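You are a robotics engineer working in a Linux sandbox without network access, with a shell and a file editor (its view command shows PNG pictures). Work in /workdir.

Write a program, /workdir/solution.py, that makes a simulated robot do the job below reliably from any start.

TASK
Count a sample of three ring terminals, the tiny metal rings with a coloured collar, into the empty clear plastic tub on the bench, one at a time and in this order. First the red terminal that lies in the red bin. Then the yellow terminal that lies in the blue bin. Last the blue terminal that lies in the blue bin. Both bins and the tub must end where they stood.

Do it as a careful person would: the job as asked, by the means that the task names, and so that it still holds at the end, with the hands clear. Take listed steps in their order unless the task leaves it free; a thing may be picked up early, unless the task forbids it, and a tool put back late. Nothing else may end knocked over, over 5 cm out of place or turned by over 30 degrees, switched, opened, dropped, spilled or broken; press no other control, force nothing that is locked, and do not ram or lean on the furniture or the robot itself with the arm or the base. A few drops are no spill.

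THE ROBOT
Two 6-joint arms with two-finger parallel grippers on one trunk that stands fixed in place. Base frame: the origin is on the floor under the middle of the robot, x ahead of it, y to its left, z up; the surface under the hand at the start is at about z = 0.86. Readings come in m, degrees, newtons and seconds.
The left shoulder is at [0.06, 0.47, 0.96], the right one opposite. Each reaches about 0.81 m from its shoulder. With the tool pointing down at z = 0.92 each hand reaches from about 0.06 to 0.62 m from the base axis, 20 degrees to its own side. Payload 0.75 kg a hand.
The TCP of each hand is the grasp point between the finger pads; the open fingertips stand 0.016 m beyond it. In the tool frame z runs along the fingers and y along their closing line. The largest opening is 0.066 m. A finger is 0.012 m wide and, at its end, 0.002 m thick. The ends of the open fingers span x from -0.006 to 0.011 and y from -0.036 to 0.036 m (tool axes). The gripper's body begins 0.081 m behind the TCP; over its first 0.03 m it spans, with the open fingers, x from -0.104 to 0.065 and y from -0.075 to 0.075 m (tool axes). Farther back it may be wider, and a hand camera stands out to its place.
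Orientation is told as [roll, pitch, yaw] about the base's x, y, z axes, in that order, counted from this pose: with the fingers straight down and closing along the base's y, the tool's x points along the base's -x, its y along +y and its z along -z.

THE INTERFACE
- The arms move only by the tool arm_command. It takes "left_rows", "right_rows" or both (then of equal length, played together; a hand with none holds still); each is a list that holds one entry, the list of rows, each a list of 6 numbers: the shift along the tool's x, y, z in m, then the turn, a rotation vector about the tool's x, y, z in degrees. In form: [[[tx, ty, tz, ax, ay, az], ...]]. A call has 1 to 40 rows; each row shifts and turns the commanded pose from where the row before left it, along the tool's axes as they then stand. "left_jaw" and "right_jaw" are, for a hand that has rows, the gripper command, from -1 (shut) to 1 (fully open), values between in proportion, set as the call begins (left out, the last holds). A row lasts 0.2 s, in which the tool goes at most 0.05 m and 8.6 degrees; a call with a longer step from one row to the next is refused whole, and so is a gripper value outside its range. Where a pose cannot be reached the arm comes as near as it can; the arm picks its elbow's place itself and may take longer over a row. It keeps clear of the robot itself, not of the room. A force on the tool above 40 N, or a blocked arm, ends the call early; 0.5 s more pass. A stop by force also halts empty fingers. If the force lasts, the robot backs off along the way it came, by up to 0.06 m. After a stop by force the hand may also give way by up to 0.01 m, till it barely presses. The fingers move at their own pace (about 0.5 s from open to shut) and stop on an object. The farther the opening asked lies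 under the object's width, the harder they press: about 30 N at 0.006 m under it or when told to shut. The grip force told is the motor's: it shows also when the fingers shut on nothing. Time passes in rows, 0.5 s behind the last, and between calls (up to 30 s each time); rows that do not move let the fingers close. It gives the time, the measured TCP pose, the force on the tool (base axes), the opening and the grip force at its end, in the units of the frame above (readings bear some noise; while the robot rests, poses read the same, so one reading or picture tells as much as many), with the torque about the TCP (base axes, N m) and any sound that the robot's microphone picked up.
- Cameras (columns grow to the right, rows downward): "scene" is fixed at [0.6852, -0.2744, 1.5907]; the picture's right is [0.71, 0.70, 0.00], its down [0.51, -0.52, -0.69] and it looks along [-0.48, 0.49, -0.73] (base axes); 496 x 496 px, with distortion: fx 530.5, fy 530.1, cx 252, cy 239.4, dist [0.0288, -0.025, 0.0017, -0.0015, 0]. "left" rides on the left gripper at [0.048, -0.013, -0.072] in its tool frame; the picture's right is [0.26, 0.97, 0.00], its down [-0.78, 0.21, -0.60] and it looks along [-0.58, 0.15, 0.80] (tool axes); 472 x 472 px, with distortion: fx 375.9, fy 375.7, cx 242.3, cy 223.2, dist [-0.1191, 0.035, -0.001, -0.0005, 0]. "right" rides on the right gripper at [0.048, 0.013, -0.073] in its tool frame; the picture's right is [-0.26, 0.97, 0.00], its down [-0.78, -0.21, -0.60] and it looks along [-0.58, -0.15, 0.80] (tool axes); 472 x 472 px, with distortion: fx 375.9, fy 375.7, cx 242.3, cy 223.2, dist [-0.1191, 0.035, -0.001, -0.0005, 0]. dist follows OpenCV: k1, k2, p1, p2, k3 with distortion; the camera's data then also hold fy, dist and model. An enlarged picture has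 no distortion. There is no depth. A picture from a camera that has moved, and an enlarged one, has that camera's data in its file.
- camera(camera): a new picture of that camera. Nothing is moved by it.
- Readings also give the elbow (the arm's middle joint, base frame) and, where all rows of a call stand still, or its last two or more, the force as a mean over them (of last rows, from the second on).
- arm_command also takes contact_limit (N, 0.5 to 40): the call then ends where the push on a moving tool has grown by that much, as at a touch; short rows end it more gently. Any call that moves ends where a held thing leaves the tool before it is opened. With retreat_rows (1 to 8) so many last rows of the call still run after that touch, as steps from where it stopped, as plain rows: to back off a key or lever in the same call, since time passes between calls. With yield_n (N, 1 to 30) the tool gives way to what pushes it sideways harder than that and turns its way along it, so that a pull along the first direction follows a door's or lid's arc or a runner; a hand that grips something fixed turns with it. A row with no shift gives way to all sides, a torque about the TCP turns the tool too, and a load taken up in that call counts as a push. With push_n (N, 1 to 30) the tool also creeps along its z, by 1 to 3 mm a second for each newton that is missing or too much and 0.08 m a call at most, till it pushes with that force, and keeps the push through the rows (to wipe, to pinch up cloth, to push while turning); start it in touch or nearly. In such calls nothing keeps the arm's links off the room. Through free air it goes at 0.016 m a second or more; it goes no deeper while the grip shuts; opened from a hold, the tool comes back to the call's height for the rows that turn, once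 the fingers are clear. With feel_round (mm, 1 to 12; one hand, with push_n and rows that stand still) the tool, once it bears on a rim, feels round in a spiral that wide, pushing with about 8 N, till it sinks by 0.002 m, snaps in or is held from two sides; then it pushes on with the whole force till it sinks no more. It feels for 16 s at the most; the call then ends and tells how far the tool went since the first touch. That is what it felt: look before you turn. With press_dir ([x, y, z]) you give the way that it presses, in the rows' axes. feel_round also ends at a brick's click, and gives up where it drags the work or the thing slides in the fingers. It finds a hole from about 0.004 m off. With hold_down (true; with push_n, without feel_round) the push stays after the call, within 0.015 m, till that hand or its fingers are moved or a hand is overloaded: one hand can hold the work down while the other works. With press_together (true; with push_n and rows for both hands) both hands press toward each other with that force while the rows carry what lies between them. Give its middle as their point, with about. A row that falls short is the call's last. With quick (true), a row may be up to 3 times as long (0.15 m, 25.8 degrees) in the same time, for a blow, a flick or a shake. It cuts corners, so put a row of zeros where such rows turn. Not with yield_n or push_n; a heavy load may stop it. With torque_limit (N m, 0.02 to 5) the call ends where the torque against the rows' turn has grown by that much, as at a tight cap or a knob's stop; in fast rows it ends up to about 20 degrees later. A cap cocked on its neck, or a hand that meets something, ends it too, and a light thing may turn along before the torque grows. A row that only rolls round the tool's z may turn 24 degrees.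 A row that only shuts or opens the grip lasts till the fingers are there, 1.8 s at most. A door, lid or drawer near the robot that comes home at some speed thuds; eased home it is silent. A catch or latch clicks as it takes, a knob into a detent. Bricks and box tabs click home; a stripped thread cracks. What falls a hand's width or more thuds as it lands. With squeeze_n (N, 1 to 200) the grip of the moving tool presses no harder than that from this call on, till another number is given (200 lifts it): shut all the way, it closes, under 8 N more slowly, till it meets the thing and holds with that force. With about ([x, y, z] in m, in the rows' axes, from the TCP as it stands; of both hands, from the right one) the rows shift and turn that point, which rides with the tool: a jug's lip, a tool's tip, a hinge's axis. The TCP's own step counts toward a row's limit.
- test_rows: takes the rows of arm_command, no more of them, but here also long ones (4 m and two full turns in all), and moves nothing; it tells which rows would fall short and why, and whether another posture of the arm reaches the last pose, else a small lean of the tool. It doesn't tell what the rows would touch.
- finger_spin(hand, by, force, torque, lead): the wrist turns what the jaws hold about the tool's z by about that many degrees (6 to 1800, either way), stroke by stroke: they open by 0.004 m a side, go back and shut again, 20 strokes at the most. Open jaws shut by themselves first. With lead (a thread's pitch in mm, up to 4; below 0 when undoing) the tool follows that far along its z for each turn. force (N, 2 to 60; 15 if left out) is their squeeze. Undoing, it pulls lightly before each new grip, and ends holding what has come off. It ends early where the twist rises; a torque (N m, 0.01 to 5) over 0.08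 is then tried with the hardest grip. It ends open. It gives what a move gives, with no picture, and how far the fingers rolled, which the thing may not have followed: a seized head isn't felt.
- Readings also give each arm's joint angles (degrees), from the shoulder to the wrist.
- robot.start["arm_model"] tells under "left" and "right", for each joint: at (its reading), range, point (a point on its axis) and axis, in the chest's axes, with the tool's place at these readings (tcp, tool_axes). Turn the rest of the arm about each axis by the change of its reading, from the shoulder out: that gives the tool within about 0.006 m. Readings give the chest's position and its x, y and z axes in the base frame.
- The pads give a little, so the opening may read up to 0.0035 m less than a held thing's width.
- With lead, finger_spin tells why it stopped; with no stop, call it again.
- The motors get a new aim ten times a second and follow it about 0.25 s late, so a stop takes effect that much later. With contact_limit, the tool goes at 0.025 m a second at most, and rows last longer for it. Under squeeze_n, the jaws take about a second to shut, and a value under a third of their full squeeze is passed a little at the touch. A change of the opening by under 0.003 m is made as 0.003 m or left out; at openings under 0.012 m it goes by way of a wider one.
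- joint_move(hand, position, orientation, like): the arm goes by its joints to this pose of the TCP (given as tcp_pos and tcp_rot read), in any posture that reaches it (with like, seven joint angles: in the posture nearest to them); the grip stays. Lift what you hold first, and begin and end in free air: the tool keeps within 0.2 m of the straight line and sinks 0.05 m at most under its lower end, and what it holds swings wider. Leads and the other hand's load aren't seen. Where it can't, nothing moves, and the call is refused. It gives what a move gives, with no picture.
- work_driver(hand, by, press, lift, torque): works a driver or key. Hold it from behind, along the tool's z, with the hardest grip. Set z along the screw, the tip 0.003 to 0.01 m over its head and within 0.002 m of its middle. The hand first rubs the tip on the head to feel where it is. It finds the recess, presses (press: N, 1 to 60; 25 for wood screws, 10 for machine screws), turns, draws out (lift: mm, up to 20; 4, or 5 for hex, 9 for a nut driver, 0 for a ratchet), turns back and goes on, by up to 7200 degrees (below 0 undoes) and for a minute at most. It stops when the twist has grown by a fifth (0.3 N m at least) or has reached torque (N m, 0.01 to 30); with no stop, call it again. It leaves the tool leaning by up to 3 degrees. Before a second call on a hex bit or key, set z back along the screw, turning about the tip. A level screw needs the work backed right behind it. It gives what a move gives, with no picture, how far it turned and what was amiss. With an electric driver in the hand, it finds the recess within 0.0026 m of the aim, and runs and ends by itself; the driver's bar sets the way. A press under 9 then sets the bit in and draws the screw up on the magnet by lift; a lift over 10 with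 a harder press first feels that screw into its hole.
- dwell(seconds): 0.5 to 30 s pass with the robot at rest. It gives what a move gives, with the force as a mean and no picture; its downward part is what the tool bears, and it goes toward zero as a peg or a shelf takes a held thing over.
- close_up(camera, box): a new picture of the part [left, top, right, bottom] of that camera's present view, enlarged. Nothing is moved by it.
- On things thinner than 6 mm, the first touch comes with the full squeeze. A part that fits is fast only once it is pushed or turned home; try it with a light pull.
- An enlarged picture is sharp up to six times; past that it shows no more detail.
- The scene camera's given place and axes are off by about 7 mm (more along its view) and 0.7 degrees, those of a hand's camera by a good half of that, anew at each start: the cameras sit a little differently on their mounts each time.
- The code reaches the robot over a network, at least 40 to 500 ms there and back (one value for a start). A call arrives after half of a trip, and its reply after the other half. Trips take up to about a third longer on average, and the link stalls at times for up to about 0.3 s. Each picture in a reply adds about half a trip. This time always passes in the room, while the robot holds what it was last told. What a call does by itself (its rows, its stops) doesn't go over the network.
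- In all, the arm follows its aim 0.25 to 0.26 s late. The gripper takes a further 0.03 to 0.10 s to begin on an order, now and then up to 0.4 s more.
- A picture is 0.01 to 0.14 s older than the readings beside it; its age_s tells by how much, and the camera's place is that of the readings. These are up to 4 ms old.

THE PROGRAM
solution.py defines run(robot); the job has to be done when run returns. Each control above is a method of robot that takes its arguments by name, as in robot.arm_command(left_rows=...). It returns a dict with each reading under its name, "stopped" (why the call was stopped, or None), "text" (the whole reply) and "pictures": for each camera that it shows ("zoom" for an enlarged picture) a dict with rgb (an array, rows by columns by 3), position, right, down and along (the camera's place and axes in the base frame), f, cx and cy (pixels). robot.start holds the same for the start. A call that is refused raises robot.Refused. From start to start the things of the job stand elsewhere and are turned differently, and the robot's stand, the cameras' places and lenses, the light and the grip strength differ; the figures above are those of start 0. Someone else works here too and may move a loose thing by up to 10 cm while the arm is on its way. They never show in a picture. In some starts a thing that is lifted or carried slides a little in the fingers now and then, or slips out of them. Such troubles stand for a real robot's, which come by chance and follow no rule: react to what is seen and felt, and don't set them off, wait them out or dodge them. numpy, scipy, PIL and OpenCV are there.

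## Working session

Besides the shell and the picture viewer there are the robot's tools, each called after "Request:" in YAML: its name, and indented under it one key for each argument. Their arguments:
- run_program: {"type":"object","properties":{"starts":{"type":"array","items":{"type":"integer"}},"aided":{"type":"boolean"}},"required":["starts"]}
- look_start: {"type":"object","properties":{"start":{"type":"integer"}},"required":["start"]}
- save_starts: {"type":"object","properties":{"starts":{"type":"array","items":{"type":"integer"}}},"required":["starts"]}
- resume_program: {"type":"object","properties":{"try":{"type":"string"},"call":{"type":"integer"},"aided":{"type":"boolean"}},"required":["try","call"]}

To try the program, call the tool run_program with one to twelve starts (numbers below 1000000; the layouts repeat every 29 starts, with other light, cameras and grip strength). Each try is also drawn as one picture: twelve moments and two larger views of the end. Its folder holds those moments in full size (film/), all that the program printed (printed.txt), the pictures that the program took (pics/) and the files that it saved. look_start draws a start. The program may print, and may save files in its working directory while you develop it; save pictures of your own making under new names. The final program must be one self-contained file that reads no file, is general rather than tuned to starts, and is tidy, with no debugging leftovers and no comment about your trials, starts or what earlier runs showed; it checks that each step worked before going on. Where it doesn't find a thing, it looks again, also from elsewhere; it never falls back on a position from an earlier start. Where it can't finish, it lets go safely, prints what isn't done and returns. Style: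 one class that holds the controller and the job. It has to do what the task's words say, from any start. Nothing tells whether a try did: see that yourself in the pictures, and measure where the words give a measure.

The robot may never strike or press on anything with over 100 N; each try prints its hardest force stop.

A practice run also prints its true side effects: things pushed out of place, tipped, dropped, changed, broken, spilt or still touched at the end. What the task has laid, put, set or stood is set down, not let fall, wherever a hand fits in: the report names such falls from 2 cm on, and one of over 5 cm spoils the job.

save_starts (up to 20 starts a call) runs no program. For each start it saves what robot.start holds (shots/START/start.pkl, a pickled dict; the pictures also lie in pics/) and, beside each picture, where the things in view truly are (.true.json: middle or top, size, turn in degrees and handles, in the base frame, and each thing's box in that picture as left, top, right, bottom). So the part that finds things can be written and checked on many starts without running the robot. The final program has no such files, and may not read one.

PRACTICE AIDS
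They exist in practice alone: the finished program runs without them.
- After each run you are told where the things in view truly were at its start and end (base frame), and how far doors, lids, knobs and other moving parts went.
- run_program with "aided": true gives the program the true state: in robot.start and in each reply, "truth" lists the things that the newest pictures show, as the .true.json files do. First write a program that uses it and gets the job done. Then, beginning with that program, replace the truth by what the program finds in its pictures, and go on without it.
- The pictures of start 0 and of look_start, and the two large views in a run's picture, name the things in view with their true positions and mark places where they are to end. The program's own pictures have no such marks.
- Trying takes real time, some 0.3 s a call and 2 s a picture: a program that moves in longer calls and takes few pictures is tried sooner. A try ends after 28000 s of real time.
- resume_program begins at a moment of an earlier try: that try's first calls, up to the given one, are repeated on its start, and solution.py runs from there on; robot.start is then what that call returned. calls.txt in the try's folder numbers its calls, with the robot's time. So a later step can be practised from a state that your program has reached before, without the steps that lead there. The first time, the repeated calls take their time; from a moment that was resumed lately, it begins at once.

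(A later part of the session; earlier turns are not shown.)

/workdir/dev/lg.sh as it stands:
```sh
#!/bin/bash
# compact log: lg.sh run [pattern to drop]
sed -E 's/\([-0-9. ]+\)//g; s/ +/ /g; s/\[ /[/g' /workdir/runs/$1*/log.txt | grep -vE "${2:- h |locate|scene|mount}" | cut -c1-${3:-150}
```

Request:
run_program:
  starts: [2,15,16]

```text
start 2: the program ran to its end; ended at 333 s after 208 calls; force stops 0; side effects: none; picture: runs/018_start2/film.png
truly, at the start (base frame, m): ring terminal middle [0.37, 0.27, 0.867], turned -90.0 degrees; weighing tub middle [0.331, 0.0, 0.89], turned -90.0 degrees; ring terminal middle [0.37, -0.19, 0.867], turned -90.0 degrees; ring terminal middle [0.37, -0.15, 0.867], turned -90.0 degrees; blue COUNT bin middle [0.37, -0.17, 0.905], turned -90.0 degrees; red REJECTS bin middle [0.37, 0.27, 0.905], turned -90.0 degrees; sleeved busbar middle [0.535, -0.185, 0.869], turned -92.0 degrees; sleeved busbar middle [0.587, -0.185, 0.869], turned -92.0 degrees; press lever middle [0.618, 0.344, 1.14], turned to -0.0 degrees (shut 0.0, open 70.0); test splice middle [0.527, 0.35, 0.868], turned -89.0 degrees; press ram middle [0.615, 0.38, 1.015], slid to -0.0 (shut 0.0, open 0.038); sleeved busbar middle [0.639, -0.185, 0.869], turned -87.0 degrees; sponge middle [0.56, -0.36, 0.876]
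truly, at the end (base frame, m): ring terminal middle [0.327, 0.026, 0.867], turned 88.0 degrees; weighing tub middle [0.33, -0.001, 0.89], turned -90.0 degrees; ring terminal middle [0.332, -0.031, 0.867], turned -89.0 degrees; ring terminal middle [0.333, -0.002, 0.867], turned -90.0 degrees; red REJECTS bin middle [0.37, 0.271, 0.905], turned -90.0 degrees; test splice middle [0.527, 0.5, 0.868], turned -94.0 degrees; digital scale tare button middle [0.564, -0.605, 0.879], slid to -0.0 (shut 0.0, open 0.002); test splice middle [0.527, 0.35, 0.868], turned -89.0 degrees; sponge middle [0.56, -0.36, 0.876]; blue COUNT bin middle [0.369, -0.171, 0.905], turned -90.0 degrees; rubber stamp middle [0.57, -0.72, 0.899], turned -85.0 degrees
truly, parts that move: press lever turns from 0 (shut) to 70 (open) degrees: -0 at the start, -0 to -0 on the way, -0 at the end; press ram slides from 0 (shut) to 38 (open) mm: -0 at the start, -0 to -0 on the way, -0 at the end; counter reset button slides from 0 (shut) to 3 (open) mm: -0 at the start, -0 to -0 on the way, -0 at the end; oven tray slides from 0 (shut) to 165 (open) mm: 0 at the start, 0 to 0 on the way, 0 at the end; oven temperature dial turns from 0 (shut) to 240 (open) degrees: 0 at the start, 0 to 0 on the way, 0 at the end; oven switch turns from -25 (shut) to 25 (open) degrees: -25 at the start, -25 to -25 on the way, -25 at the end; printer switch turns from -25 (shut) to 25 (open) degrees: -25 at the start, -25 to -25 on the way, -25 at the end; print button slides from 0 (shut) to 3 (open) mm: -0 at the start, -0 to -0 on the way, -0 at the end
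The red, the yellow and the blue terminal are in the tub.

start 15: the program ran to its end; ended at 272 s after 192 calls; force stops 0; side effects: none; picture: runs/018_start15/film.png
truly, at the start (base frame, m): ring terminal middle [0.32, 0.32, 0.867], turned -90.0 degrees; weighing tub middle [0.28, 0.148, 0.89], turned -168.0 degrees; ring terminal middle [0.32, -0.14, 0.867], turned -90.0 degrees; ring terminal middle [0.32, -0.1, 0.867], turned -90.0 degrees; blue COUNT bin middle [0.32, -0.12, 0.905], turned -90.0 degrees; red REJECTS bin middle [0.32, 0.32, 0.905], turned -90.0 degrees; sleeved busbar middle [0.485, -0.135, 0.869], turned -92.0 degrees; press lever middle [0.568, 0.394, 1.14], turned to -0.0 degrees (shut 0.0, open 70.0); sleeved busbar middle [0.537, -0.135, 0.869], turned -92.0 degrees; test splice middle [0.477, 0.4, 0.868], turned -89.0 degrees; sleeved busbar middle [0.589, -0.135, 0.869], turned -87.0 degrees; sponge middle [0.51, -0.31, 0.876]; oven temperature dial middle [0.675, 0.015, 0.96], turned to 0.0 degrees (shut 0.0, open 240.0)
truly, at the end (base frame, m): ring terminal middle [0.255, 0.139, 0.867], turned -167.0 degrees; weighing tub middle [0.283, 0.148, 0.89], turned -168.0 degrees; ring terminal middle [0.281, 0.161, 0.867], turned -167.0 degrees; ring terminal middle [0.303, 0.178, 0.867], turned -64.0 degrees; red REJECTS bin middle [0.319, 0.32, 0.905], turned -90.0 degrees; test splice middle [0.477, 0.55, 0.868], turned -94.0 degrees; test splice middle [0.477, 0.4, 0.868], turned -89.0 degrees; digital scale tare button middle [0.514, -0.555, 0.879], slid to -0.0 (shut 0.0, open 0.002); rubber stamp middle [0.52, -0.67, 0.899], turned -85.0 degrees; sponge middle [0.51, -0.31, 0.876]; digital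 scale middle [0.6, -0.5, 0.869], turned -90.0 degrees; blue COUNT bin middle [0.319, -0.117, 0.905], turned -89.0 degrees
truly, parts that move: press lever turns from 0 (shut) to 70 (open) degrees: -0 at the start, -0 to -0 on the way, -0 at the end; oven temperature dial turns from 0 (shut) to 240 (open) degrees: 0 at the start, 0 to 0 on the way, 0 at the end; digital scale tare button slides from 0 (shut) to 2 (open) mm: -0 at the start, -0 to -0 on the way, -0 at the end; press ram slides from 0 (shut) to 38 (open) mm: -0 at the start, -0 to -0 on the way, -0 at the end; counter reset button slides from 0 (shut) to 3 (open) mm: -0 at the start, -0 to -0 on the way, -0 at the end; oven tray slides from 0 (shut) to 165 (open) mm: 0 at the start, 0 to 0 on the way, 0 at the end; oven switch turns from -25 (shut) to 25 (open) degrees: -25 at the start, -25 to -25 on the way, -25 at the end; printer switch turns from -25 (shut) to 25 (open) degrees: -25 at the start, -25 to -25 on the way, -25 at the end
The red, the yellow and the blue terminal are in the tub.

start 16: the program ran to its end; ended at 227 s after 167 calls; force stops 0; side effects: none; picture: runs/018_start16/film.png
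truly, at the start (base frame, m): ring terminal middle [0.42, 0.27, 0.867], turned -90.0 degrees; weighing tub middle [0.372, 0.068, 0.89], turned 174.0 degrees; ring terminal middle [0.42, -0.19, 0.867], turned -90.0 degrees; ring terminal middle [0.42, -0.15, 0.867], turned -90.0 degrees; red REJECTS bin middle [0.42, 0.27, 0.905], turned -90.0 degrees; blue COUNT bin middle [0.42, -0.17, 0.905], turned -90.0 degrees; press lever middle [0.668, 0.344, 1.14], turned to -0.0 degrees (shut 0.0, open 70.0); test splice middle [0.577, 0.35, 0.868], turned -89.0 degrees; sleeved busbar middle [0.585, -0.185, 0.869], turned -92.0 degrees; press ram middle [0.665, 0.38, 1.015], slid to -0.0 (shut 0.0, open 0.038); sleeved busbar middle [0.637, -0.185, 0.869], turned -92.0 degrees
truly, at the end (base frame, m): ring terminal middle [0.334, 0.055, 0.867], turned 172.0 degrees; weighing tub middle [0.361, 0.067, 0.89], turned 175.0 degrees; ring terminal middle [0.362, 0.079, 0.867], turned -6.0 degrees; ring terminal middle [0.39, 0.075, 0.867], turned -9.0 degrees; red REJECTS bin middle [0.419, 0.27, 0.905], turned -90.0 degrees; test splice middle [0.577, 0.5, 0.868], turned -94.0 degrees; test splice middle [0.577, 0.35, 0.868], turned -89.0 degrees; digital scale tare button middle [0.614, -0.605, 0.879], slid to -0.0 (shut 0.0, open 0.002); blue COUNT bin middle [0.42, -0.168, 0.905], turned -90.0 degrees; sponge middle [0.61, -0.36, 0.876]
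truly, parts that move: press lever turns from 0 (shut) to 70 (open) degrees: -0 at the start, -0 to -0 on the way, -0 at the end; press ram slides from 0 (shut) to 38 (open) mm: -0 at the start, -0 to -0 on the way, -0 at the end; counter reset button slides from 0 (shut) to 3 (open) mm: -0 at the start, -0 to -0 on the way, -0 at the end; oven tray slides from 0 (shut) to 165 (open) mm: 0 at the start, 0 to 0 on the way, 0 at the end; oven temperature dial turns from 0 (shut) to 240 (open) degrees: 0 at the start, 0 to 0 on the way, 0 at the end; oven switch turns from -25 (shut) to 25 (open) degrees: -25 at the start, -25 to -25 on the way, -25 at the end; printer switch turns from -25 (shut) to 25 (open) degrees: -25 at the start, -25 to -25 on the way, -25 at the end; print button slides from 0 (shut) to 3 (open) mm: -0 at the start, -0 to -0 on the way, -0 at the end
The red, the yellow and the blue terminal are in the tub.
```

```bash
cd /workdir; cp solution.py dev/good_018.py; for s in 15 16; do echo == $s; dev/lg.sh 018_start$s ' h |scene|mount|bin' 135 | sed -n '1,40p' | grep -v grasp; done; grep -c . runs/018_start2/log.txt; dev/lg.sh 018_start2 ' h |scene|mount|locate' 135
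```

```text
== 15
22 locate tub l [280.4 150.2 858.8] moved [8.1 7.5 -1.2] drift -0.8 twist [-0.4 -0.7 -1.4] s 45 88
25 scan l [318.6 320.9] red [310. 320. 865.] 2 r0 q70 red [231. 363. 865.] 85 r0 q38? red [233. 403. 860.] 91 r-138 q40?
47 at [-1.1 0.6 -1.7] [-0.2 0.3 0.2]49 grip 6.1
58 locate tub l [280.1 146.9 858.5] moved [-0.2 -3.3 -0.4] drift 0.5 twist [-1.4 -0.3 -3. ] s 22 49
58 release [-28. 3. 6.1] [-77.8 0. 0. ] gap 10.5
62 locate tub l [281. 149. 857.6] moved [0.8 2.1 -0.8] drift -1.8 twist [-1. -0.7 -1.2] s 15 28
72 at [0.3 0.5 0.3] [-0.1 0. 0.2]
84 locate tub l [285. 149.2 857. ] moved [4.1 0.2 -0.6] drift 0.4 twist [-0.1 -0.3 -1.6] s 34 84
84 scan l [281. 149.] red [255. 146. 861.] -78 r0 q73
95 scan r [322.6 -122.3] yellow [311. -144. 861.] -1 r0 q58 blue [312. -105. 861.] 1 r0 q53 blue [232. -166. 861.] 86 r0 q36?
115 at [0.4 -0.9 0. ] [0.1 -0.2 -0.2]117 grip 6.1
129 locate tub r [284.9 148.5 851. ] moved [-0.1 -0.6 -6. ] drift -0.7 twist [1.8 1.5 -1.1] s 21 61
129 release [-2.4 18.4 20.3] [-77.8 26. -15. ] gap 6.2
134 locate tub r [286. 147.5 851.5] moved [1.1 -1. 0.5] drift 0.1 twist [1.9 0.3 -1.2] s 15 51
143 at [0.5 1.6 -0.3] [0.1 0.6 0. ]
157 locate tub r [285.2 150.7 853.4] moved [-0.7 3.2 1.8] drift -0.3 twist [2.3 1.2 -0.9] s 35 83
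157 scan r [286. 147.5] red [256. 150. 857.] -77 r0 q65 yellow [281. 172. 857.] -77 r0 q62
164 scan r [319.4 -123.7] blue [311. -104. 861.] 1 r0 q49 blue [232. -114. 861.] 86 r0 q36? blue [232. -170. 861.] -86 r0 q33?
181 lost sight at 20.0
191 scan r [319.2 -122.7] blue [379. -83. 861.] -25 r0 q47? blue [233. -171. 861.] -85 r0 q30? blue [233. -149. 861.] 86 r0 q31?
196 scan r [349.2 -122.7] blue [379. -81. 861.] -26 r0 q50 blue [403. -93. 861.] 84 r-138 q37? blue [306. -25. 860.] -179 r-138 q30?
224 at [2.6 3.2 1.5] [-0.1 0.7 -0.3]226 grip 16.2
239 locate tub r [286.2 148.3 852.2] moved [0.9 -2.4 -1.1] drift -0.2 twist [2. 0.8 -1.2] s 23 64
239 release [18.2 11.7 35.3] [-77.8 25.5 -25.5] gap 6.0
245 locate tub r [284.7 147.8 852.5] moved [-1.5 -0.5 0.2] drift 0.3 twist [2.2 0.9 -1.5] s 18 50
254 at [0.7 1.2 0.3] [-0.2 0.6 -0.5]
263 locate tub r [284.7 149.6 853.5] moved [0.1 1.8 1. ] drift -0.3 twist [2.2 1.1 -1.2] s 36 80
263 scan r [284.7 147.8] red [255. 150. 858.] -77 r0 q65 yellow [281. 172. 858.] -77 r0 q61 blue [313. 184. 858.] -155 r-138 q63
== 16
22 locate tub l [374.5 72.8 859.7] moved [-3.3 11.8 -0.3] drift -0.6 twist [-0.6 -1. -5.9] s 39 88
24 scan l [418.9 271.9] red [412. 273. 865.] 2 r0 q53 red [332. 344. 860.] -86 r0 q36? red [337. 378. 860.] -94 r-138 q32?
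46 at [-1.5 0.8 -0.6] [-0.3 0.4 0.1]48 grip 5.9
58 locate tub l [371.9 68.2 857.6] moved [-2.6 -4.6 -2.1] drift -1.2 twist [-3.7 0.6 -5.1] s 19 45
58 locate tub l [371.4 68.2 857.6] moved [-0.4 -0. 0. ] drift 0.0 twist [-3.7 0.8 -5.1] s 19 45
58 release [28. -3. 6.1] [263.8 0. 0. ] gap 10.5
61 not located tub [7, 5, 2]
64 locate tub l [369.9 63.6 858.5] moved [-1.5 -4.6 0.9] drift 0.3 twist [-7.2 2.3 -5.4] s 15 48
64 locate tub l [369.7 63.5 858.4] moved [-0.3 -0.1 -0.1] drift 0.0 twist [-7.2 2.4 -5.4] s 16 49
64 release [28. -3. 6.1] [263.8 0. 0. ] gap 10.5
67 not located tub [7, 6, 1, 1]
76 at [-0.4 1.5 0.9] [0.2 0.5 -0.2]
87 locate tub l [366.4 60.9 853.1] moved [-3.2 -2.6 -5.3] drift 1.6 twist [-2.4 -0.4 -7.1] s 18 80
87 locate tub l [362.6 69.3 856.3] moved [-3.8 8.4 3.2] drift 0.4 twist [-0.8 0.3 -7.5] s 26 80
87 scan l [369.7 63.5] red [336. 67. 860.] -100 r0 q43
98 scan r [420.2 -173.6] yellow [413. -194. 864.] -1 r0 q60 blue [413. -153. 864.] -2 r0 q41? blue [333. -213. 864.] 86 r0 q34?
118 at [0.1 0.1 0.7] [0.4 0.2 0.1]120 grip 6.3
132 locate tub r [362.1 68.7 858.5] moved [-0.5 -0.5 2.2] drift 0.2 twist [3. 2.8 0.1] s 23 70
132 release [0.3 -2.9 20.1] [83.8 6.2 -23.2] gap 8.7
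135 locate tub r [360.9 69.1 861.9] moved [-1.3 0.3 3.5] drift 1.3 twist [1. 2.6 -1.2] s 20 51
145 at [0.3 1.6 0.3] [0.2 0.1 0.2]
156 locate tub r [359. 69.9 866.6] moved [-1.9 0.8 4.6] drift -2.2 twist [4.4 3.2 1. ] s 11 81
156 locate tub r [358.1 70.6 867.6] moved [-0.9 0.7 1. ] drift -0.5 twist [4.6 3.1 1.5] s 11 81
156 scan r [360.9 69.1] red [335. 72. 872.] -99 r0 q56 yellow [361. 82. 872.] 84 r0 q38
163 scan r [420.8 -173. ] blue [413. -155. 865.] 3 r0 q51 blue [332. -219. 865.] -86 r0 q29? blue [332. -200. 865.] 85 r0 q31?
186 at [-0. 0.7 0.8] [-0. 0.3 0. ]188 grip 5.9
200 locate tub r [361.9 70. 859.3] moved [3.8 -0.5 -8.3] drift 0.5 twist [3.9 2.8 0.1] s 20 69
200 release [-27.7 -5.8 20. ] [83.8 12. -20.8] gap 6.5
203 locate tub r [361.2 70.8 858.3] moved [-0.7 0.7 -1. ] drift 0.5 twist [1.4 3.6 -0.4] s 12 38
208 at [-0.3 -0.9 -0.1] [0.2 -0.1 0.4]
219 locate tub r [358.1 70.4 867. ] moved [-3.1 -0.4 8.7] drift -1.9 twist [4.5 3.1 1.6] s 12 79
219 locate tub r [358.8 69.9 866.9] moved [0.7 -0.5 -0.1] drift 1.0 twist [4.7 3.4 0.7] s 13 80
219 scan r [361.2 70.8] red [336. 73. 871.] -100 r0 q56 blue [389. 75. 871.] 80 r0 q46 yellow [361. 82. 871.] 82 r0 q41
64
36 scan l [363.9 263.2] red [356. 264. 864.] 2 r0 q60 red [276. 294. 864.] 84 r0 q33? red [277. 320. 864.] 92 r-138 q36?
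36 grasp [-5.2 -0.3 4. ] 0.0 [2.4 0. 0. ] gap 12.5 open 18.0 score 9.7
53 lost sight at 20.0
61 scan l [363.5 264.1] red [300. 304. 864.] -21 r0 q55 red [277. 327. 864.] -85 r0 q36? red [284. 367. 860.] -95 r-138 q31?
61 grasp [-62.4 38.2 7.2] 0.0 [-21.4 14.8 14.8] gap 5.9 open 18.0 score -2.3
77 lost sight at 55.0
83 scan l [364.4 263.9] red [304. 301. 867.] -22 r0 q51 red [280. 303. 867.] 83 r0 q36? red [286. 354. 860.] -98 r0 q36?
83 grasp [-61.1 38.5 7.2] 0.0 [-21.8 14.8 14.8] gap 6.2 open 18.0 score -6.8
101 lost sight at 20.0
110 scan l [367.2 260.9] red [300. 304. 864.] -22 r0 q53 red [278. 348. 860.] -94 r0 q39? red [275. 292. 860.] 86 r0 q31?
110 grasp [-62.3 38.4 6.5] -160.0 [177.6 10.6 10.6] gap 9.6 open 13.0 score -6.5
140 at [0.6 -0.5 -2.5] [-0.1 -0.1 -0.1]142 grip 6.0
157 release [28. 0. 11.1] [-0.1 0. 0. ] gap 12.1
169 at [-0.5 0.4 0.5] [0.1 -0. -0. ]
181 scan l [327.7 -4.9] red [333. 22. 862.] 178 r0 q44
193 scan r [362.3 -170.4] yellow [355. -191. 866.] -1 r0 q66 blue [355. -150. 866.] -2 r0 q60 blue [277. -156. 866.] 87 r0 q36?
193 grasp [-5.8 -20.4 4. ] 0.0 [-0.9 0. 0. ] gap 12.5 open 18.0 score 9.6
216 at [-0.5 -0.8 0. ] [-0.2 -0.1 0.1]218 grip 6.0
228 release [-28. 3. 6.1] [-0.1 0. 0. ] gap 10.5
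244 at [-1. -1.1 1.3] [0.1 -0.4 0.3]
256 scan r [327.8 -1.6] red [335. 23. 866.] 178 r0 q50 yellow [323. -34. 866.] 1 r0 q41
261 scan r [363.4 -170.1] blue [354. -153. 867.] 1 r0 q57 blue [276. -146. 867.] -94 r0 q36? blue [274. -196. 867.] 85 r0 q36?
261 grasp [-4.9 18.8 4. ] 0.0 [1. 0. 0.] gap 12.5 open 18.0 score 9.6
283 at [-0.8 -0.9 -0.6] [-0.1 -0.3 0.7]285 grip 6.0
295 release [0. 3. 6.2] [-0.1 0. 0. ] gap 10.5
313 at [-1.1 -1.2 0.9] [-0.2 -0.3 0.3]
325 scan r [328.4 -0.8] blue [323. -4. 866.] -0 r0 q52 red [334. 24. 866.] 179 r0 q50 yellow [322. -34. 866.] 1 r0 q44
```

```bash
cd /workdir/dev; ls; wc -l vision.py control.py; cat build.sh; cat vision.py
```

```text
a1.py
a2.py
a3.py
a4.py
a5.py
a6.py
base.py
build.sh
cal_bin.py
cal_f2.py
cal_finger.py
cal_term.py
cal_tub.py
control.py
control_v1.py
core.py
ds.pkl
ds.py
dv.py
good_018.py
lg.sh
p1.py
p10.py
p2.py
p3.py
p4.py
p5.py
p6.py
p7.py
p8.py
p9.py
sol.py
t2.py
t3.py
t4.py
t_bin.py
t_dbg.py
t_m.py
t_plan.py
t_plan2.py
t_roll.py
t_sc2.py
t_sc3.py
t_scene.py
t_term.py
t_tub.py
tt.pkl
tv.py
util.py
vision.py
viz.py
  400 vision.py
  506 control.py
  906 total
#!/bin/bash
cd /workdir/dev
if [ "$1" = final ]; then cat vision.py control.py | grep -v '#DBG' | cat -s > /tmp/x.py; cat vision.py control.py | grep -v '#DBG' > ../solution.py
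else cat vision.py control.py $1 > ../solution.py; fi
cp ../solution.py sol.py; python -c "import sol"
"""Counts a red, a yellow and a blue ring terminal from their bins into the clear tub.

Bins, tub and terminals are found by matching their outlines to the pictures. The same fits
tell how each hand truly stands, so the last centimetres of every approach are steered by sight.
Lengths are in metres and angles in radians, unless a name or a comment says otherwise.
"""
import itertools
from collections import namedtuple
from types import SimpleNamespace

import cv2
import numpy as np
from scipy.optimize import least_squares
from scipy.spatial.transform import Rotation

MM, DEG = 1e-3, np.pi / 180
UP = np.array([0.0, 0.0, 1.0])
BENCH_Z = 0.86
FLOOR = 4 * MM                              # floor of a bin or the tub, over the bench
TOOL_DOWN = np.diag([-1.0, 1.0, -1.0])
TIP = np.array([3.5, 0, 16]) * MM           # middle between the fingertips, tool frame
FULL_OPENING = 66 * MM
COLOURS = ("red", "yellow", "blue")
COLLAR = 3.25 * MM                          # height of a lying collar's axis

# Sections of one finger in the tool frame: z, x from, x to, y from, y to (beyond half the opening).
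FINGER = np.array([[16, -1.3, 8.4, 0, 2.2], [-8, -10, 13.5, 2.4, 12.5], [-25, -17, 21, 4, 21],
                   [-40, -23, 27, 5.5, 26], [-52, -25, 30, 7, 27], [-74, -19, 20, 7, 27]]) * MM


# ---------------------------------------------------------------------------------- geometry

def turn(vector):
    return cv2.Rodrigues(np.asarray(vector, float))[0]


def wrap(angle, period=2 * np.pi):
    return (angle + period / 2) % period - period / 2


def heading(angle):
    return np.array([np.cos(angle), np.sin(angle), 0.0])


def unit(vector):
    return vector / (np.linalg.norm(vector, axis=-1, keepdims=True) + 1e-12)


def chain(points):
    """The segments that join a run of points."""
    points = np.asarray(points, float)
    return np.stack([points[:-1], points[1:]], 1)


def line(start, end, pieces):
    return chain(np.linspace(start, end, pieces + 1))


def arc(centre, first, second, start, end, pieces):
    angle = np.linspace(start, end, pieces + 1)[:, None] * DEG
    return chain(centre + np.cos(angle) * first + np.sin(angle) * second)


def to_world(thing, points):
    return np.asarray(points) @ turn(thing.yaw * UP).T + thing.place


def to_local(thing, points):
    return (np.asarray(points) - thing.place) @ turn(thing.yaw * UP)


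# ---------------------------------------------------------------------------------- pictures

def make_view(picture):
    left, _, right = np.linalg.svd(np.array([picture["right"], picture["down"], picture["along"]], float).T)
    origin = np.array(picture["position"], float)
    return SimpleNamespace(
        rgb=cv2.GaussianBlur(picture["rgb"].astype(np.float32), (0, 0), 0.7),
        origin=origin, axes=left @ right, pivot=origin, dist=picture.get("dist", [0] * 5),
        focal=np.array([picture["f"], picture.get("fy", picture["f"])]),
        centre=np.array([picture["cx"], picture["cy"]]),
        free=np.ones(picture["rgb"].shape[:2], np.float32))


def project(view, points):
    seen = (points - view.origin) @ view.axes
    depth = np.maximum(seen[..., 2], 1e-3)
    x, y = seen[..., 0] / depth, seen[..., 1] / depth
    k1, k2, p1, p2, k3 = view.dist
    r2 = np.minimum(x * x + y * y, 1.2)
    gain = 1 + r2 * (k1 + r2 * (k2 + r2 * k3))
    u = x * gain + 2 * p1 * x * y + p2 * (r2 + 2 * x * x)
    v = y * gain + 2 * p2 * x * y + p1 * (r2 + 2 * y * y)
    return np.clip(np.stack([u, v], -1) * view.focal + view.centre, -1e4, 1e4)


def pixels_per_metre(view, points):
    return view.focal[0] / np.maximum((points - view.origin) @ view.axes[:, 2], 0.02)


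def at_height(view, point, z):
    """Where the line of sight through a point meets the level z."""
    ray = point - view.origin
    return view.origin + ray * (z - view.origin[2]) / min(ray[2], -1e-3)


def sample(image, pixels):
    flat = pixels.reshape(len(pixels), -1, 2).astype(np.float32)
    values = cv2.remap(image, flat, None, cv2.INTER_LINEAR, borderMode=cv2.BORDER_CONSTANT)
    return values.reshape(pixels.shape[:-1] + image.shape[2:])


def as_seen(view, thing, points):
    """Points of a fitted thing, placed where the view that it was fitted to shows them."""
    return (to_world(thing, points) - view.pivot) @ turn(thing.tilt) + view.pivot


def tilt_view(view, rotation):
    view.origin, view.axes = view.pivot + rotation @ (view.origin - view.pivot), rotation @ view.axes


def blank(view, points):
    """Marks the part of a view that lies behind these points as hidden."""
    hull = cv2.convexHull(project(view, points).astype(np.int32))
    cv2.fillConvexPoly(view.free, hull, 0)
    cv2.polylines(view.free, [hull], True, 0, 4)


def tint(rgb, colour):
    """How strongly a pixel is of a colour: near 0 for grey, towards 1 for the pure colour."""
    red, green, blue = np.moveaxis(rgb, -1, 0)
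    high, low = {"red": (red, np.maximum(green, 2 * green - blue)),
                 "yellow": (np.minimum(red, green), blue), "blue": (blue, red)}[colour]
    return (high - low) / (high + low + 30)


def step(before, _, after):
    return after - before


def edge(before, _, after):
    return np.sqrt(np.square(after - before).sum(-1))


def ridge(before, middle, after):
    return middle - np.maximum(before, after)


def belief(contrast, shape):
    contrast = np.maximum(contrast, 0)
    return np.square(contrast / (contrast + shape.faint))


# ---------------------------------------------------------------------------------- shapes
# An outline is a list of segments in the thing's own frame, as seen from an eye in that frame.

def bin_outline(eye):
    """The silhouette of a bin whose low wall lies towards -x."""
    signs = ((-1, -1), (1, -1), (1, 1), (-1, 1))
    corners = np.array([[sx * x, sy * y, z] for x, y, z in ((92.4, 73.9, 90), (89.9, 70.2, 0)) for sx, sy in signs]
                       + [[-94, -60, 50.5], [-94, 60, 50.5]]) * MM
    rays = corners[:8] - eye
    shadow = rays[:, :2] / np.maximum(-rays[:, 2:], 5 * MM)
    hull = cv2.convexHull(shadow.astype(np.float32), returnPoints=False)[:, 0]
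    sides = [{(3, 0): (9, 8)}.get(side, side) for side in zip(hull, np.roll(hull, -1))]
    return np.concatenate([chain(np.linspace(corners[a], corners[b], 19)[1:-1])[::1 if abs(a - b) != 4 else 3]
                           for a, b in sides])


def tub_outline(_):
    """The bright lines along the rim and round the floor."""
    parts = []
    for long, short, radius, z in np.array([[78, 42.1, 21.5, 60], [67.5, 32, 17, 7.5]]) * MM:
        for k, (sx, sy) in enumerate(((1, 1), (-1, 1), (-1, -1), (1, -1))):
            centre = np.array([sx * (long - radius), sy * (short - radius), z])
            parts.append(arc(centre, radius * heading(0), radius * heading(90 * DEG), 90 * k, 90 * k + 90, 4))
            start = parts[-1][-1, 1]
            parts.append(line(start, start * ([-1, 1, 1], [1, -1, 1])[k % 2], (10, 4)[k % 2]))
    return np.concatenate(parts)


def terminal_outline(eye, rolled):
    """Collar, neck and ring; the origin lies under the collar's middle and the ring towards +x."""
    radius, half, ring, outer, inner, neck = np.array([3.1, 8, 19.05, 5.95, 3.25, 2.5]) * MM
    along, across, middle = heading(0), heading(90 * DEG), COLLAR * UP
    away = unit((middle - eye) * [0, 1, 1])
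    side = np.cross(along, away)
    plastic, metal = [], [arc(ring * along, outer * along, outer * across, -145, 145, 14),
                          arc(ring * along, inner * along, inner * across, 0, 360, 10)]
    for sign in (1, -1):
        flank, end = middle + sign * radius * side, middle + sign * half * along
        plastic.append(line(flank - 0.85 * half * along, flank + 0.85 * half * along, 7))
        plastic.append(arc(end, radius * side, radius * away * np.sign(sign * (eye - end)[0]), 35, 145, 3))
        metal.append(line([half + 2 * MM, sign * neck, 0], [ring - outer, sign * neck, 0], 2))
    edge_on = abs(away @ turn([rolled, 0, 0])[:, 2]) < 0.35
    return np.concatenate([*plastic, on_plate(np.concatenate(metal), rolled)[::3 if edge_on else 1]])


def on_plate(points, rolled):
    """Points of a terminal's metal plate, when it is rolled so far about its collar."""
    return (points - 2.45 * MM * UP) @ turn([rolled, 0, 0]).T + COLLAR * UP


def fingertip_outline(opening):
    """The silhouette of both fingers' ends as the hand's own camera sees it, tool frame."""
    finger = np.concatenate([line([13.3, 12.4, -8], [8.8, 3, 14], 8), line([7, 0, 16], [0.2, 0, 16], 3),
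                             line([-1.9, 0.2, 14], [-9.85, 2.4, -8], 8)]) * MM + [0, opening / 2, 0]
    return np.concatenate([finger[:, ::-1], finger * [1, -1, 1]])


def bin_shape(colour):
    return SimpleNamespace(
        outline=bin_outline, image=lambda rgb: tint(rgb, colour), contrast=step, faint=0.06, probe=2 * MM,
        cell=3 * MM, slack=2, radius=0.125, yaws=np.arange(-90, 90, 5) * DEG, chance=0.15, apart=0.012,
        reaches=np.array([16, 10, 6, 4]) * MM, accept=0.35, least=24)


def terminal_shape(rolled):
    return SimpleNamespace(
        outline=lambda eye: terminal_outline(eye, rolled), rolled=rolled, image=lambda rgb: np.log(rgb + 25),
        contrast=edge, faint=0.12, probe=0.4 * MM, cell=0.5 * MM, slack=1, radius=0.027,
        yaws=np.arange(0, 360, 7.5) * DEG, chance=0.2, apart=0.008, reaches=np.array([1.8, 1.2, 0.8, 0.6]) * MM,
        accept=0.28, least=24)


BINS = {colour: bin_shape(colour) for colour in ("red", "blue")}
TUB = SimpleNamespace(
    outline=tub_outline, image=lambda rgb: np.log(rgb.mean(-1) + 20), contrast=ridge, faint=0.012, probe=3 * MM,
    cell=1.5 * MM, slack=2, radius=0.09, yaws=np.arange(0, 180, 5) * DEG, chance=0.2, apart=0.008,
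    reaches=np.array([8, 5, 3, 2]) * MM, accept=0.2, least=24)
TERMINALS = [terminal_shape(rolled * DEG) for rolled in (0, 138, -138)]     # flat, or on its back and ring's edge
FINGERTIPS = SimpleNamespace(image=lambda rgb: np.log(rgb.max(-1) + 30), contrast=step, faint=0.2, probe=0)


# ---------------------------------------------------------------------------------- matching

def normals(ends):
    return unit((ends[..., 1, :] - ends[..., 0, :])[..., ::-1] * [1, -1])


def match(view, image, shape, ends, scale, reach):
    """For each projected segment, the best line of contrast within reach on either side of it."""
    middle, normal = ends.mean(1), normals(ends)
    steps = np.linspace(-1, 1, 2 * int(np.clip(2 * reach * scale.max(), 4, 20)) + 1)
    offsets = (np.maximum(reach * scale, 1.2)[:, None] * steps)
    spots = (middle[:, None, None] + offsets[..., None, None] * normal[:, None, None]
             + np.array([[-0.33], [0], [0.33]]) * (ends[:, 1] - ends[:, 0])[:, None, None])
    probe = (np.maximum(shape.probe * scale, 1.3)[:, None] * normal)[:, None, None]
    free = np.minimum(sample(view.free, spots - probe), sample(view.free, spots + probe)).min(2) > 0.9
    contrast = shape.contrast(*(sample(image, spots + k * probe).mean(2) for k in (-1, 0, 1)))
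    before, here, after = contrast[:, :-2], contrast[:, 1:-1], contrast[:, 2:]
    weights = belief(here, shape) * ((here >= before) & (here >= after) & free[:, :-2] & free[:, 2:])
    best = np.arange(len(ends)), (weights * np.exp(-2 * steps[1:-1] ** 2)).argmax(1)
    vertex = 0.5 * (after - before)[best] / np.maximum((2 * here - before - after)[best], 1e-6)
    shift = offsets[:, 1:-1][best] + np.clip(vertex, -0.5, 0.5) * (offsets[:, 1] - offsets[:, 0])
    return SimpleNamespace(points=middle + shift[:, None] * normal, normal=normal, weight=weights[best],
                           visible=free[:, len(steps) // 2], width=offsets[:, -1])


def align(view, image, shape, draw, scale, start, prior, spread, reaches):
    """Adjusts the parameters of draw, which gives projected segments, till they lie on the picture's lines."""
    values = np.array(start, float)
    for reach in reaches:
        found = match(view, image, shape, draw(values), scale, reach)
        gain = np.sqrt(found.weight) * 4 / found.width

        def misfit(trial):
            gaps = ((draw(trial).mean(1) - found.points) * found.normal).sum(1) * gain
            return np.r_[np.sign(gaps) * np.sqrt(np.log1p(gaps ** 2)), (trial - prior) / spread]

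        values = least_squares(misfit, values, method="lm", x_scale=spread, xtol=1e-4, ftol=1e-4, max_nfev=60).x
    return values, match(view, image, shape, draw(values), scale, reaches[-1])


def fit(view, image, shape, place, yaw, z_spread, tilt_spread):
    """Refines a thing's pose, together with the tilt by which the view's own pose is off."""
    def posed(values):
        world = outline @ turn(values[3] * UP).T + values[:3]
        return (world - view.pivot) @ turn([*values[4:], 0]) + view.pivot

    start = np.r_[place, yaw, 0, 0]
    outline = shape.outline((view.origin - place) @ turn(yaw * UP))
    spread = np.array([0.03, 0.03, z_spread, 0.3, tilt_spread, tilt_spread])
    values, found = align(view, image, shape, lambda trial: project(view, posed(trial)),
                          pixels_per_metre(view, posed(start).mean(1)), start, start, spread, shape.reaches)
    seen = int(found.visible.sum())
    surprise = np.square((values - start) / spread)[[2, 4, 5]].sum()
    total = (found.weight * found.visible).sum()
    return SimpleNamespace(shape=shape, place=values[:3], yaw=wrap(values[3]), tilt=np.r_[values[4:], 0], seen=seen,
                           quality=total / max(seen, 1), score=total - shape.chance * seen - 0.5 * surprise)


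def search(view, image, shape, centre, span, count):
    """The most likely places and yaws of a thing standing at centre's height, within span of it."""
    margin, half = int(shape.radius / shape.cell) + 1, np.ceil(np.ones(2) * span / shape.cell / 2).astype(int) * 2
    xs, ys = (centre[k] + shape.cell * np.arange(-half[k] - margin, half[k] + margin + 1) for k in (0, 1))
    grid = np.stack([*np.meshgrid(xs, ys), np.full((len(ys), len(xs)), centre[2])], -1).astype(np.float32)
    cell_pixels = shape.cell * pixels_per_metre(view, centre)
    smooth = cv2.GaussianBlur(image, (0, 0), max(0.4 * cell_pixels, 0.1))
    probe = max(shape.probe / shape.cell, 1.3 / cell_pixels, 1)
    disc = cv2.getStructuringElement(cv2.MORPH_ELLIPSE, (2 * shape.slack + 1,) * 2)
    levels, maps = {}, {}

    def shifted(plane, by):
        return cv2.warpAffine(plane, np.c_[np.eye(2), -by], plane.shape[1::-1])

    def evidence(level, sector):
        if level not in levels:
            pixels = project(view, grid + level * 3 * MM * UP)
            free = cv2.erode(sample(view.free, pixels), np.ones((2 * int(probe) + 3,) * 2))
            levels[level] = sample(smooth, pixels), (free > 0.9).astype(np.float32)
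        if (level, sector) not in maps:
            plane, free = levels[level]
            along = heading(sector * 22.5 * DEG)[:2]
            across = along[::-1] * [-1, 1]
            plane = (plane + shifted(plane, probe * along) + shifted(plane, -probe * along)) / 3
            sides, ends = ((shifted(plane, -probe * way), plane, shifted(plane, probe * way)) for way in (across, along))
            contrast = shape.contrast(*sides) - np.maximum(shape.contrast(*ends), 0)
            maps[level, sector] = (cv2.dilate(belief(contrast, shape) * free, disc) - shape.chance) * free
        return maps[level, sector]

    scores = np.zeros((len(shape.yaws), half[1] + 1, half[0] + 1), np.float32)
    for total, yaw in zip(scores, shape.yaws):
        for start, end in shape.outline((view.origin - centre) @ turn(yaw * UP)) @ turn(yaw * UP).T:
            if abs(end[2] - start[2]) > np.hypot(*(end - start)[:2]):
                continue
            sector = round(np.arctan2(*(end - start)[1::-1]) / (22.5 * DEG)) % (16 if shape.contrast is step else 8)
            column, row = np.round((start + end)[:2] / 2 / shape.cell).astype(int) + margin
            total += evidence(round((start[2] + end[2]) / (6 * MM)), sector)[
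                row:row + 2 * half[1] + 1:2, column:column + 2 * half[0] + 1:2]
    best, peaks = scores.max(0), []
    if shape.contrast is edge:              # a terminal, which can lie only where the picture has colour
        collars = sample(view.rgb, project(view, grid[margin:-margin:2, margin:-margin:2] + COLLAR * UP))
        best *= np.max([tint(collars, colour) for colour in COLOURS], 0) > 0.18
    while len(peaks) < count and best.max() > 0:
        row, column = np.unravel_index(best.argmax(), best.shape)
        peaks.append((grid[margin + 2 * row, margin + 2 * column].astype(float), shape.yaws[scores[:, row, column].argmax()]))
        cv2.circle(best, (int(column), int(row)), round(shape.apart / shape.cell / 2), 0, -1)
    return peaks


def detect(view, shape, centre, span, count, z_spread, tilt_spread):
    """Accepted fits of a shape within span of centre, the best first."""
    image = shape.image(view.rgb)
    fits = [fit(view, image, shape, place, yaw, z_spread, tilt_spread)
            for place, yaw in search(view, image, shape, np.asarray(centre, float), span, count)]
    return sorted((f for f in fits if f.quality > shape.accept and f.seen >= shape.least), key=lambda f: -f.score)


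def collar_colour(view, terminal):
    """The colour of a fitted terminal's collar or None, and whether it stands out clearly with a metal ring."""
    def colours(points):
        pixels = project(view, as_seen(view, terminal, points))
        return sample(view.rgb, pixels)[:, sample(view.free, pixels).min(0) > 0.9]

    def prominence(band):
        one, middle, other = np.log(band + 25)
        return np.median(((middle - one) * (middle - other)).sum(-1)) if len(middle) > 3 else 0

    collar = [[[x, y, 3.5] for x in range(-6, 7)] for y in (-5.5, 0, 5.5)]
    ring = [[[19, 0, 0] + r * heading(a * DEG) for a in range(-135, 136, 15)] for r in (1, 4.6, 8.5)]
    collar, ring = np.array(collar) * MM, on_plate(np.array(ring) * MM, terminal.shape.rolled)
    plastic, metal = colours(collar[1:2])[0], colours(ring[1:2])[0]
    if min(len(plastic), len(metal)) < 4:
        return None, False
    colour = max(COLOURS, key=lambda name: tint(np.median(plastic, 0), name))
    strength, sheen = (tint(np.median(part, 0), colour) for part in (plastic, metal))
    distinct = prominence(colours(collar)) > 0.2 or (prominence(colours(ring)) > 0.1 and terminal.quality > 0.47)
    return colour if strength > 0.22 else None, distinct and strength > sheen + 0.08


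def find_terminals(view, centre, span, count):
    """The terminals that a hand's view shows within span of centre, the clearest first."""
    fits = [each for shape in TERMINALS for each in detect(view, shape, centre, span, count, 5 * MM, 2 * DEG)]
    for each in fits:
        each.colour, each.clear = collar_colour(view, each)
    found, taken = [], np.empty((0, 2))
    for each in sorted(fits, key=lambda each: abs(each.shape.rolled) - each.score - 5 * each.clear):
        parts = project(view, as_seen(view, each, np.array([[0, 0, 3], [10, 0, 2], [19, 0, 1]]) * MM))
        apart = np.linalg.norm(taken[:, None] - parts, axis=-1) / pixels_per_metre(view, each.place)
        if each.colour and np.all(apart > 5.5 * MM):
            each.place = as_seen(view, each, np.zeros(3))
            found.append(each)
            taken = np.r_[taken, parts]
    return found


def fit_mount(view, opening):
    """From a view in the tool frame: the camera's shift and turn that put the fingertips where they are seen."""
    image, outline = FINGERTIPS.image(view.rgb), fingertip_outline(opening)
    shifts = np.stack(np.meshgrid(*[np.arange(-15, 16, 1.5) * MM] * 3), -1).reshape(-1, 3)
    ends = project(view, outline[None, ::2] - shifts[:, None, None])
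    middles, probes = ends.mean(2), 6 * normals(ends)
    darker = np.clip(sample(image, middles + probes) - sample(image, middles - probes), -0.5, 0.5).mean(1)
    values, found = align(
        view, image, FINGERTIPS,
        lambda trial: project(view, (outline - view.origin - trial[:3]) @ turn(trial[3:]) + view.origin),
        pixels_per_metre(view, outline.mean(1)), np.r_[shifts[darker.argmax()], 0, 0, 0], np.zeros(6),
        np.repeat([5 * MM, 0.5 * DEG], 3), np.array([2.5, 1.2, 0.7]) * MM)
    return SimpleNamespace(shift=values[:3], skew=turn(values[3:]), quality=found.weight.mean())
```

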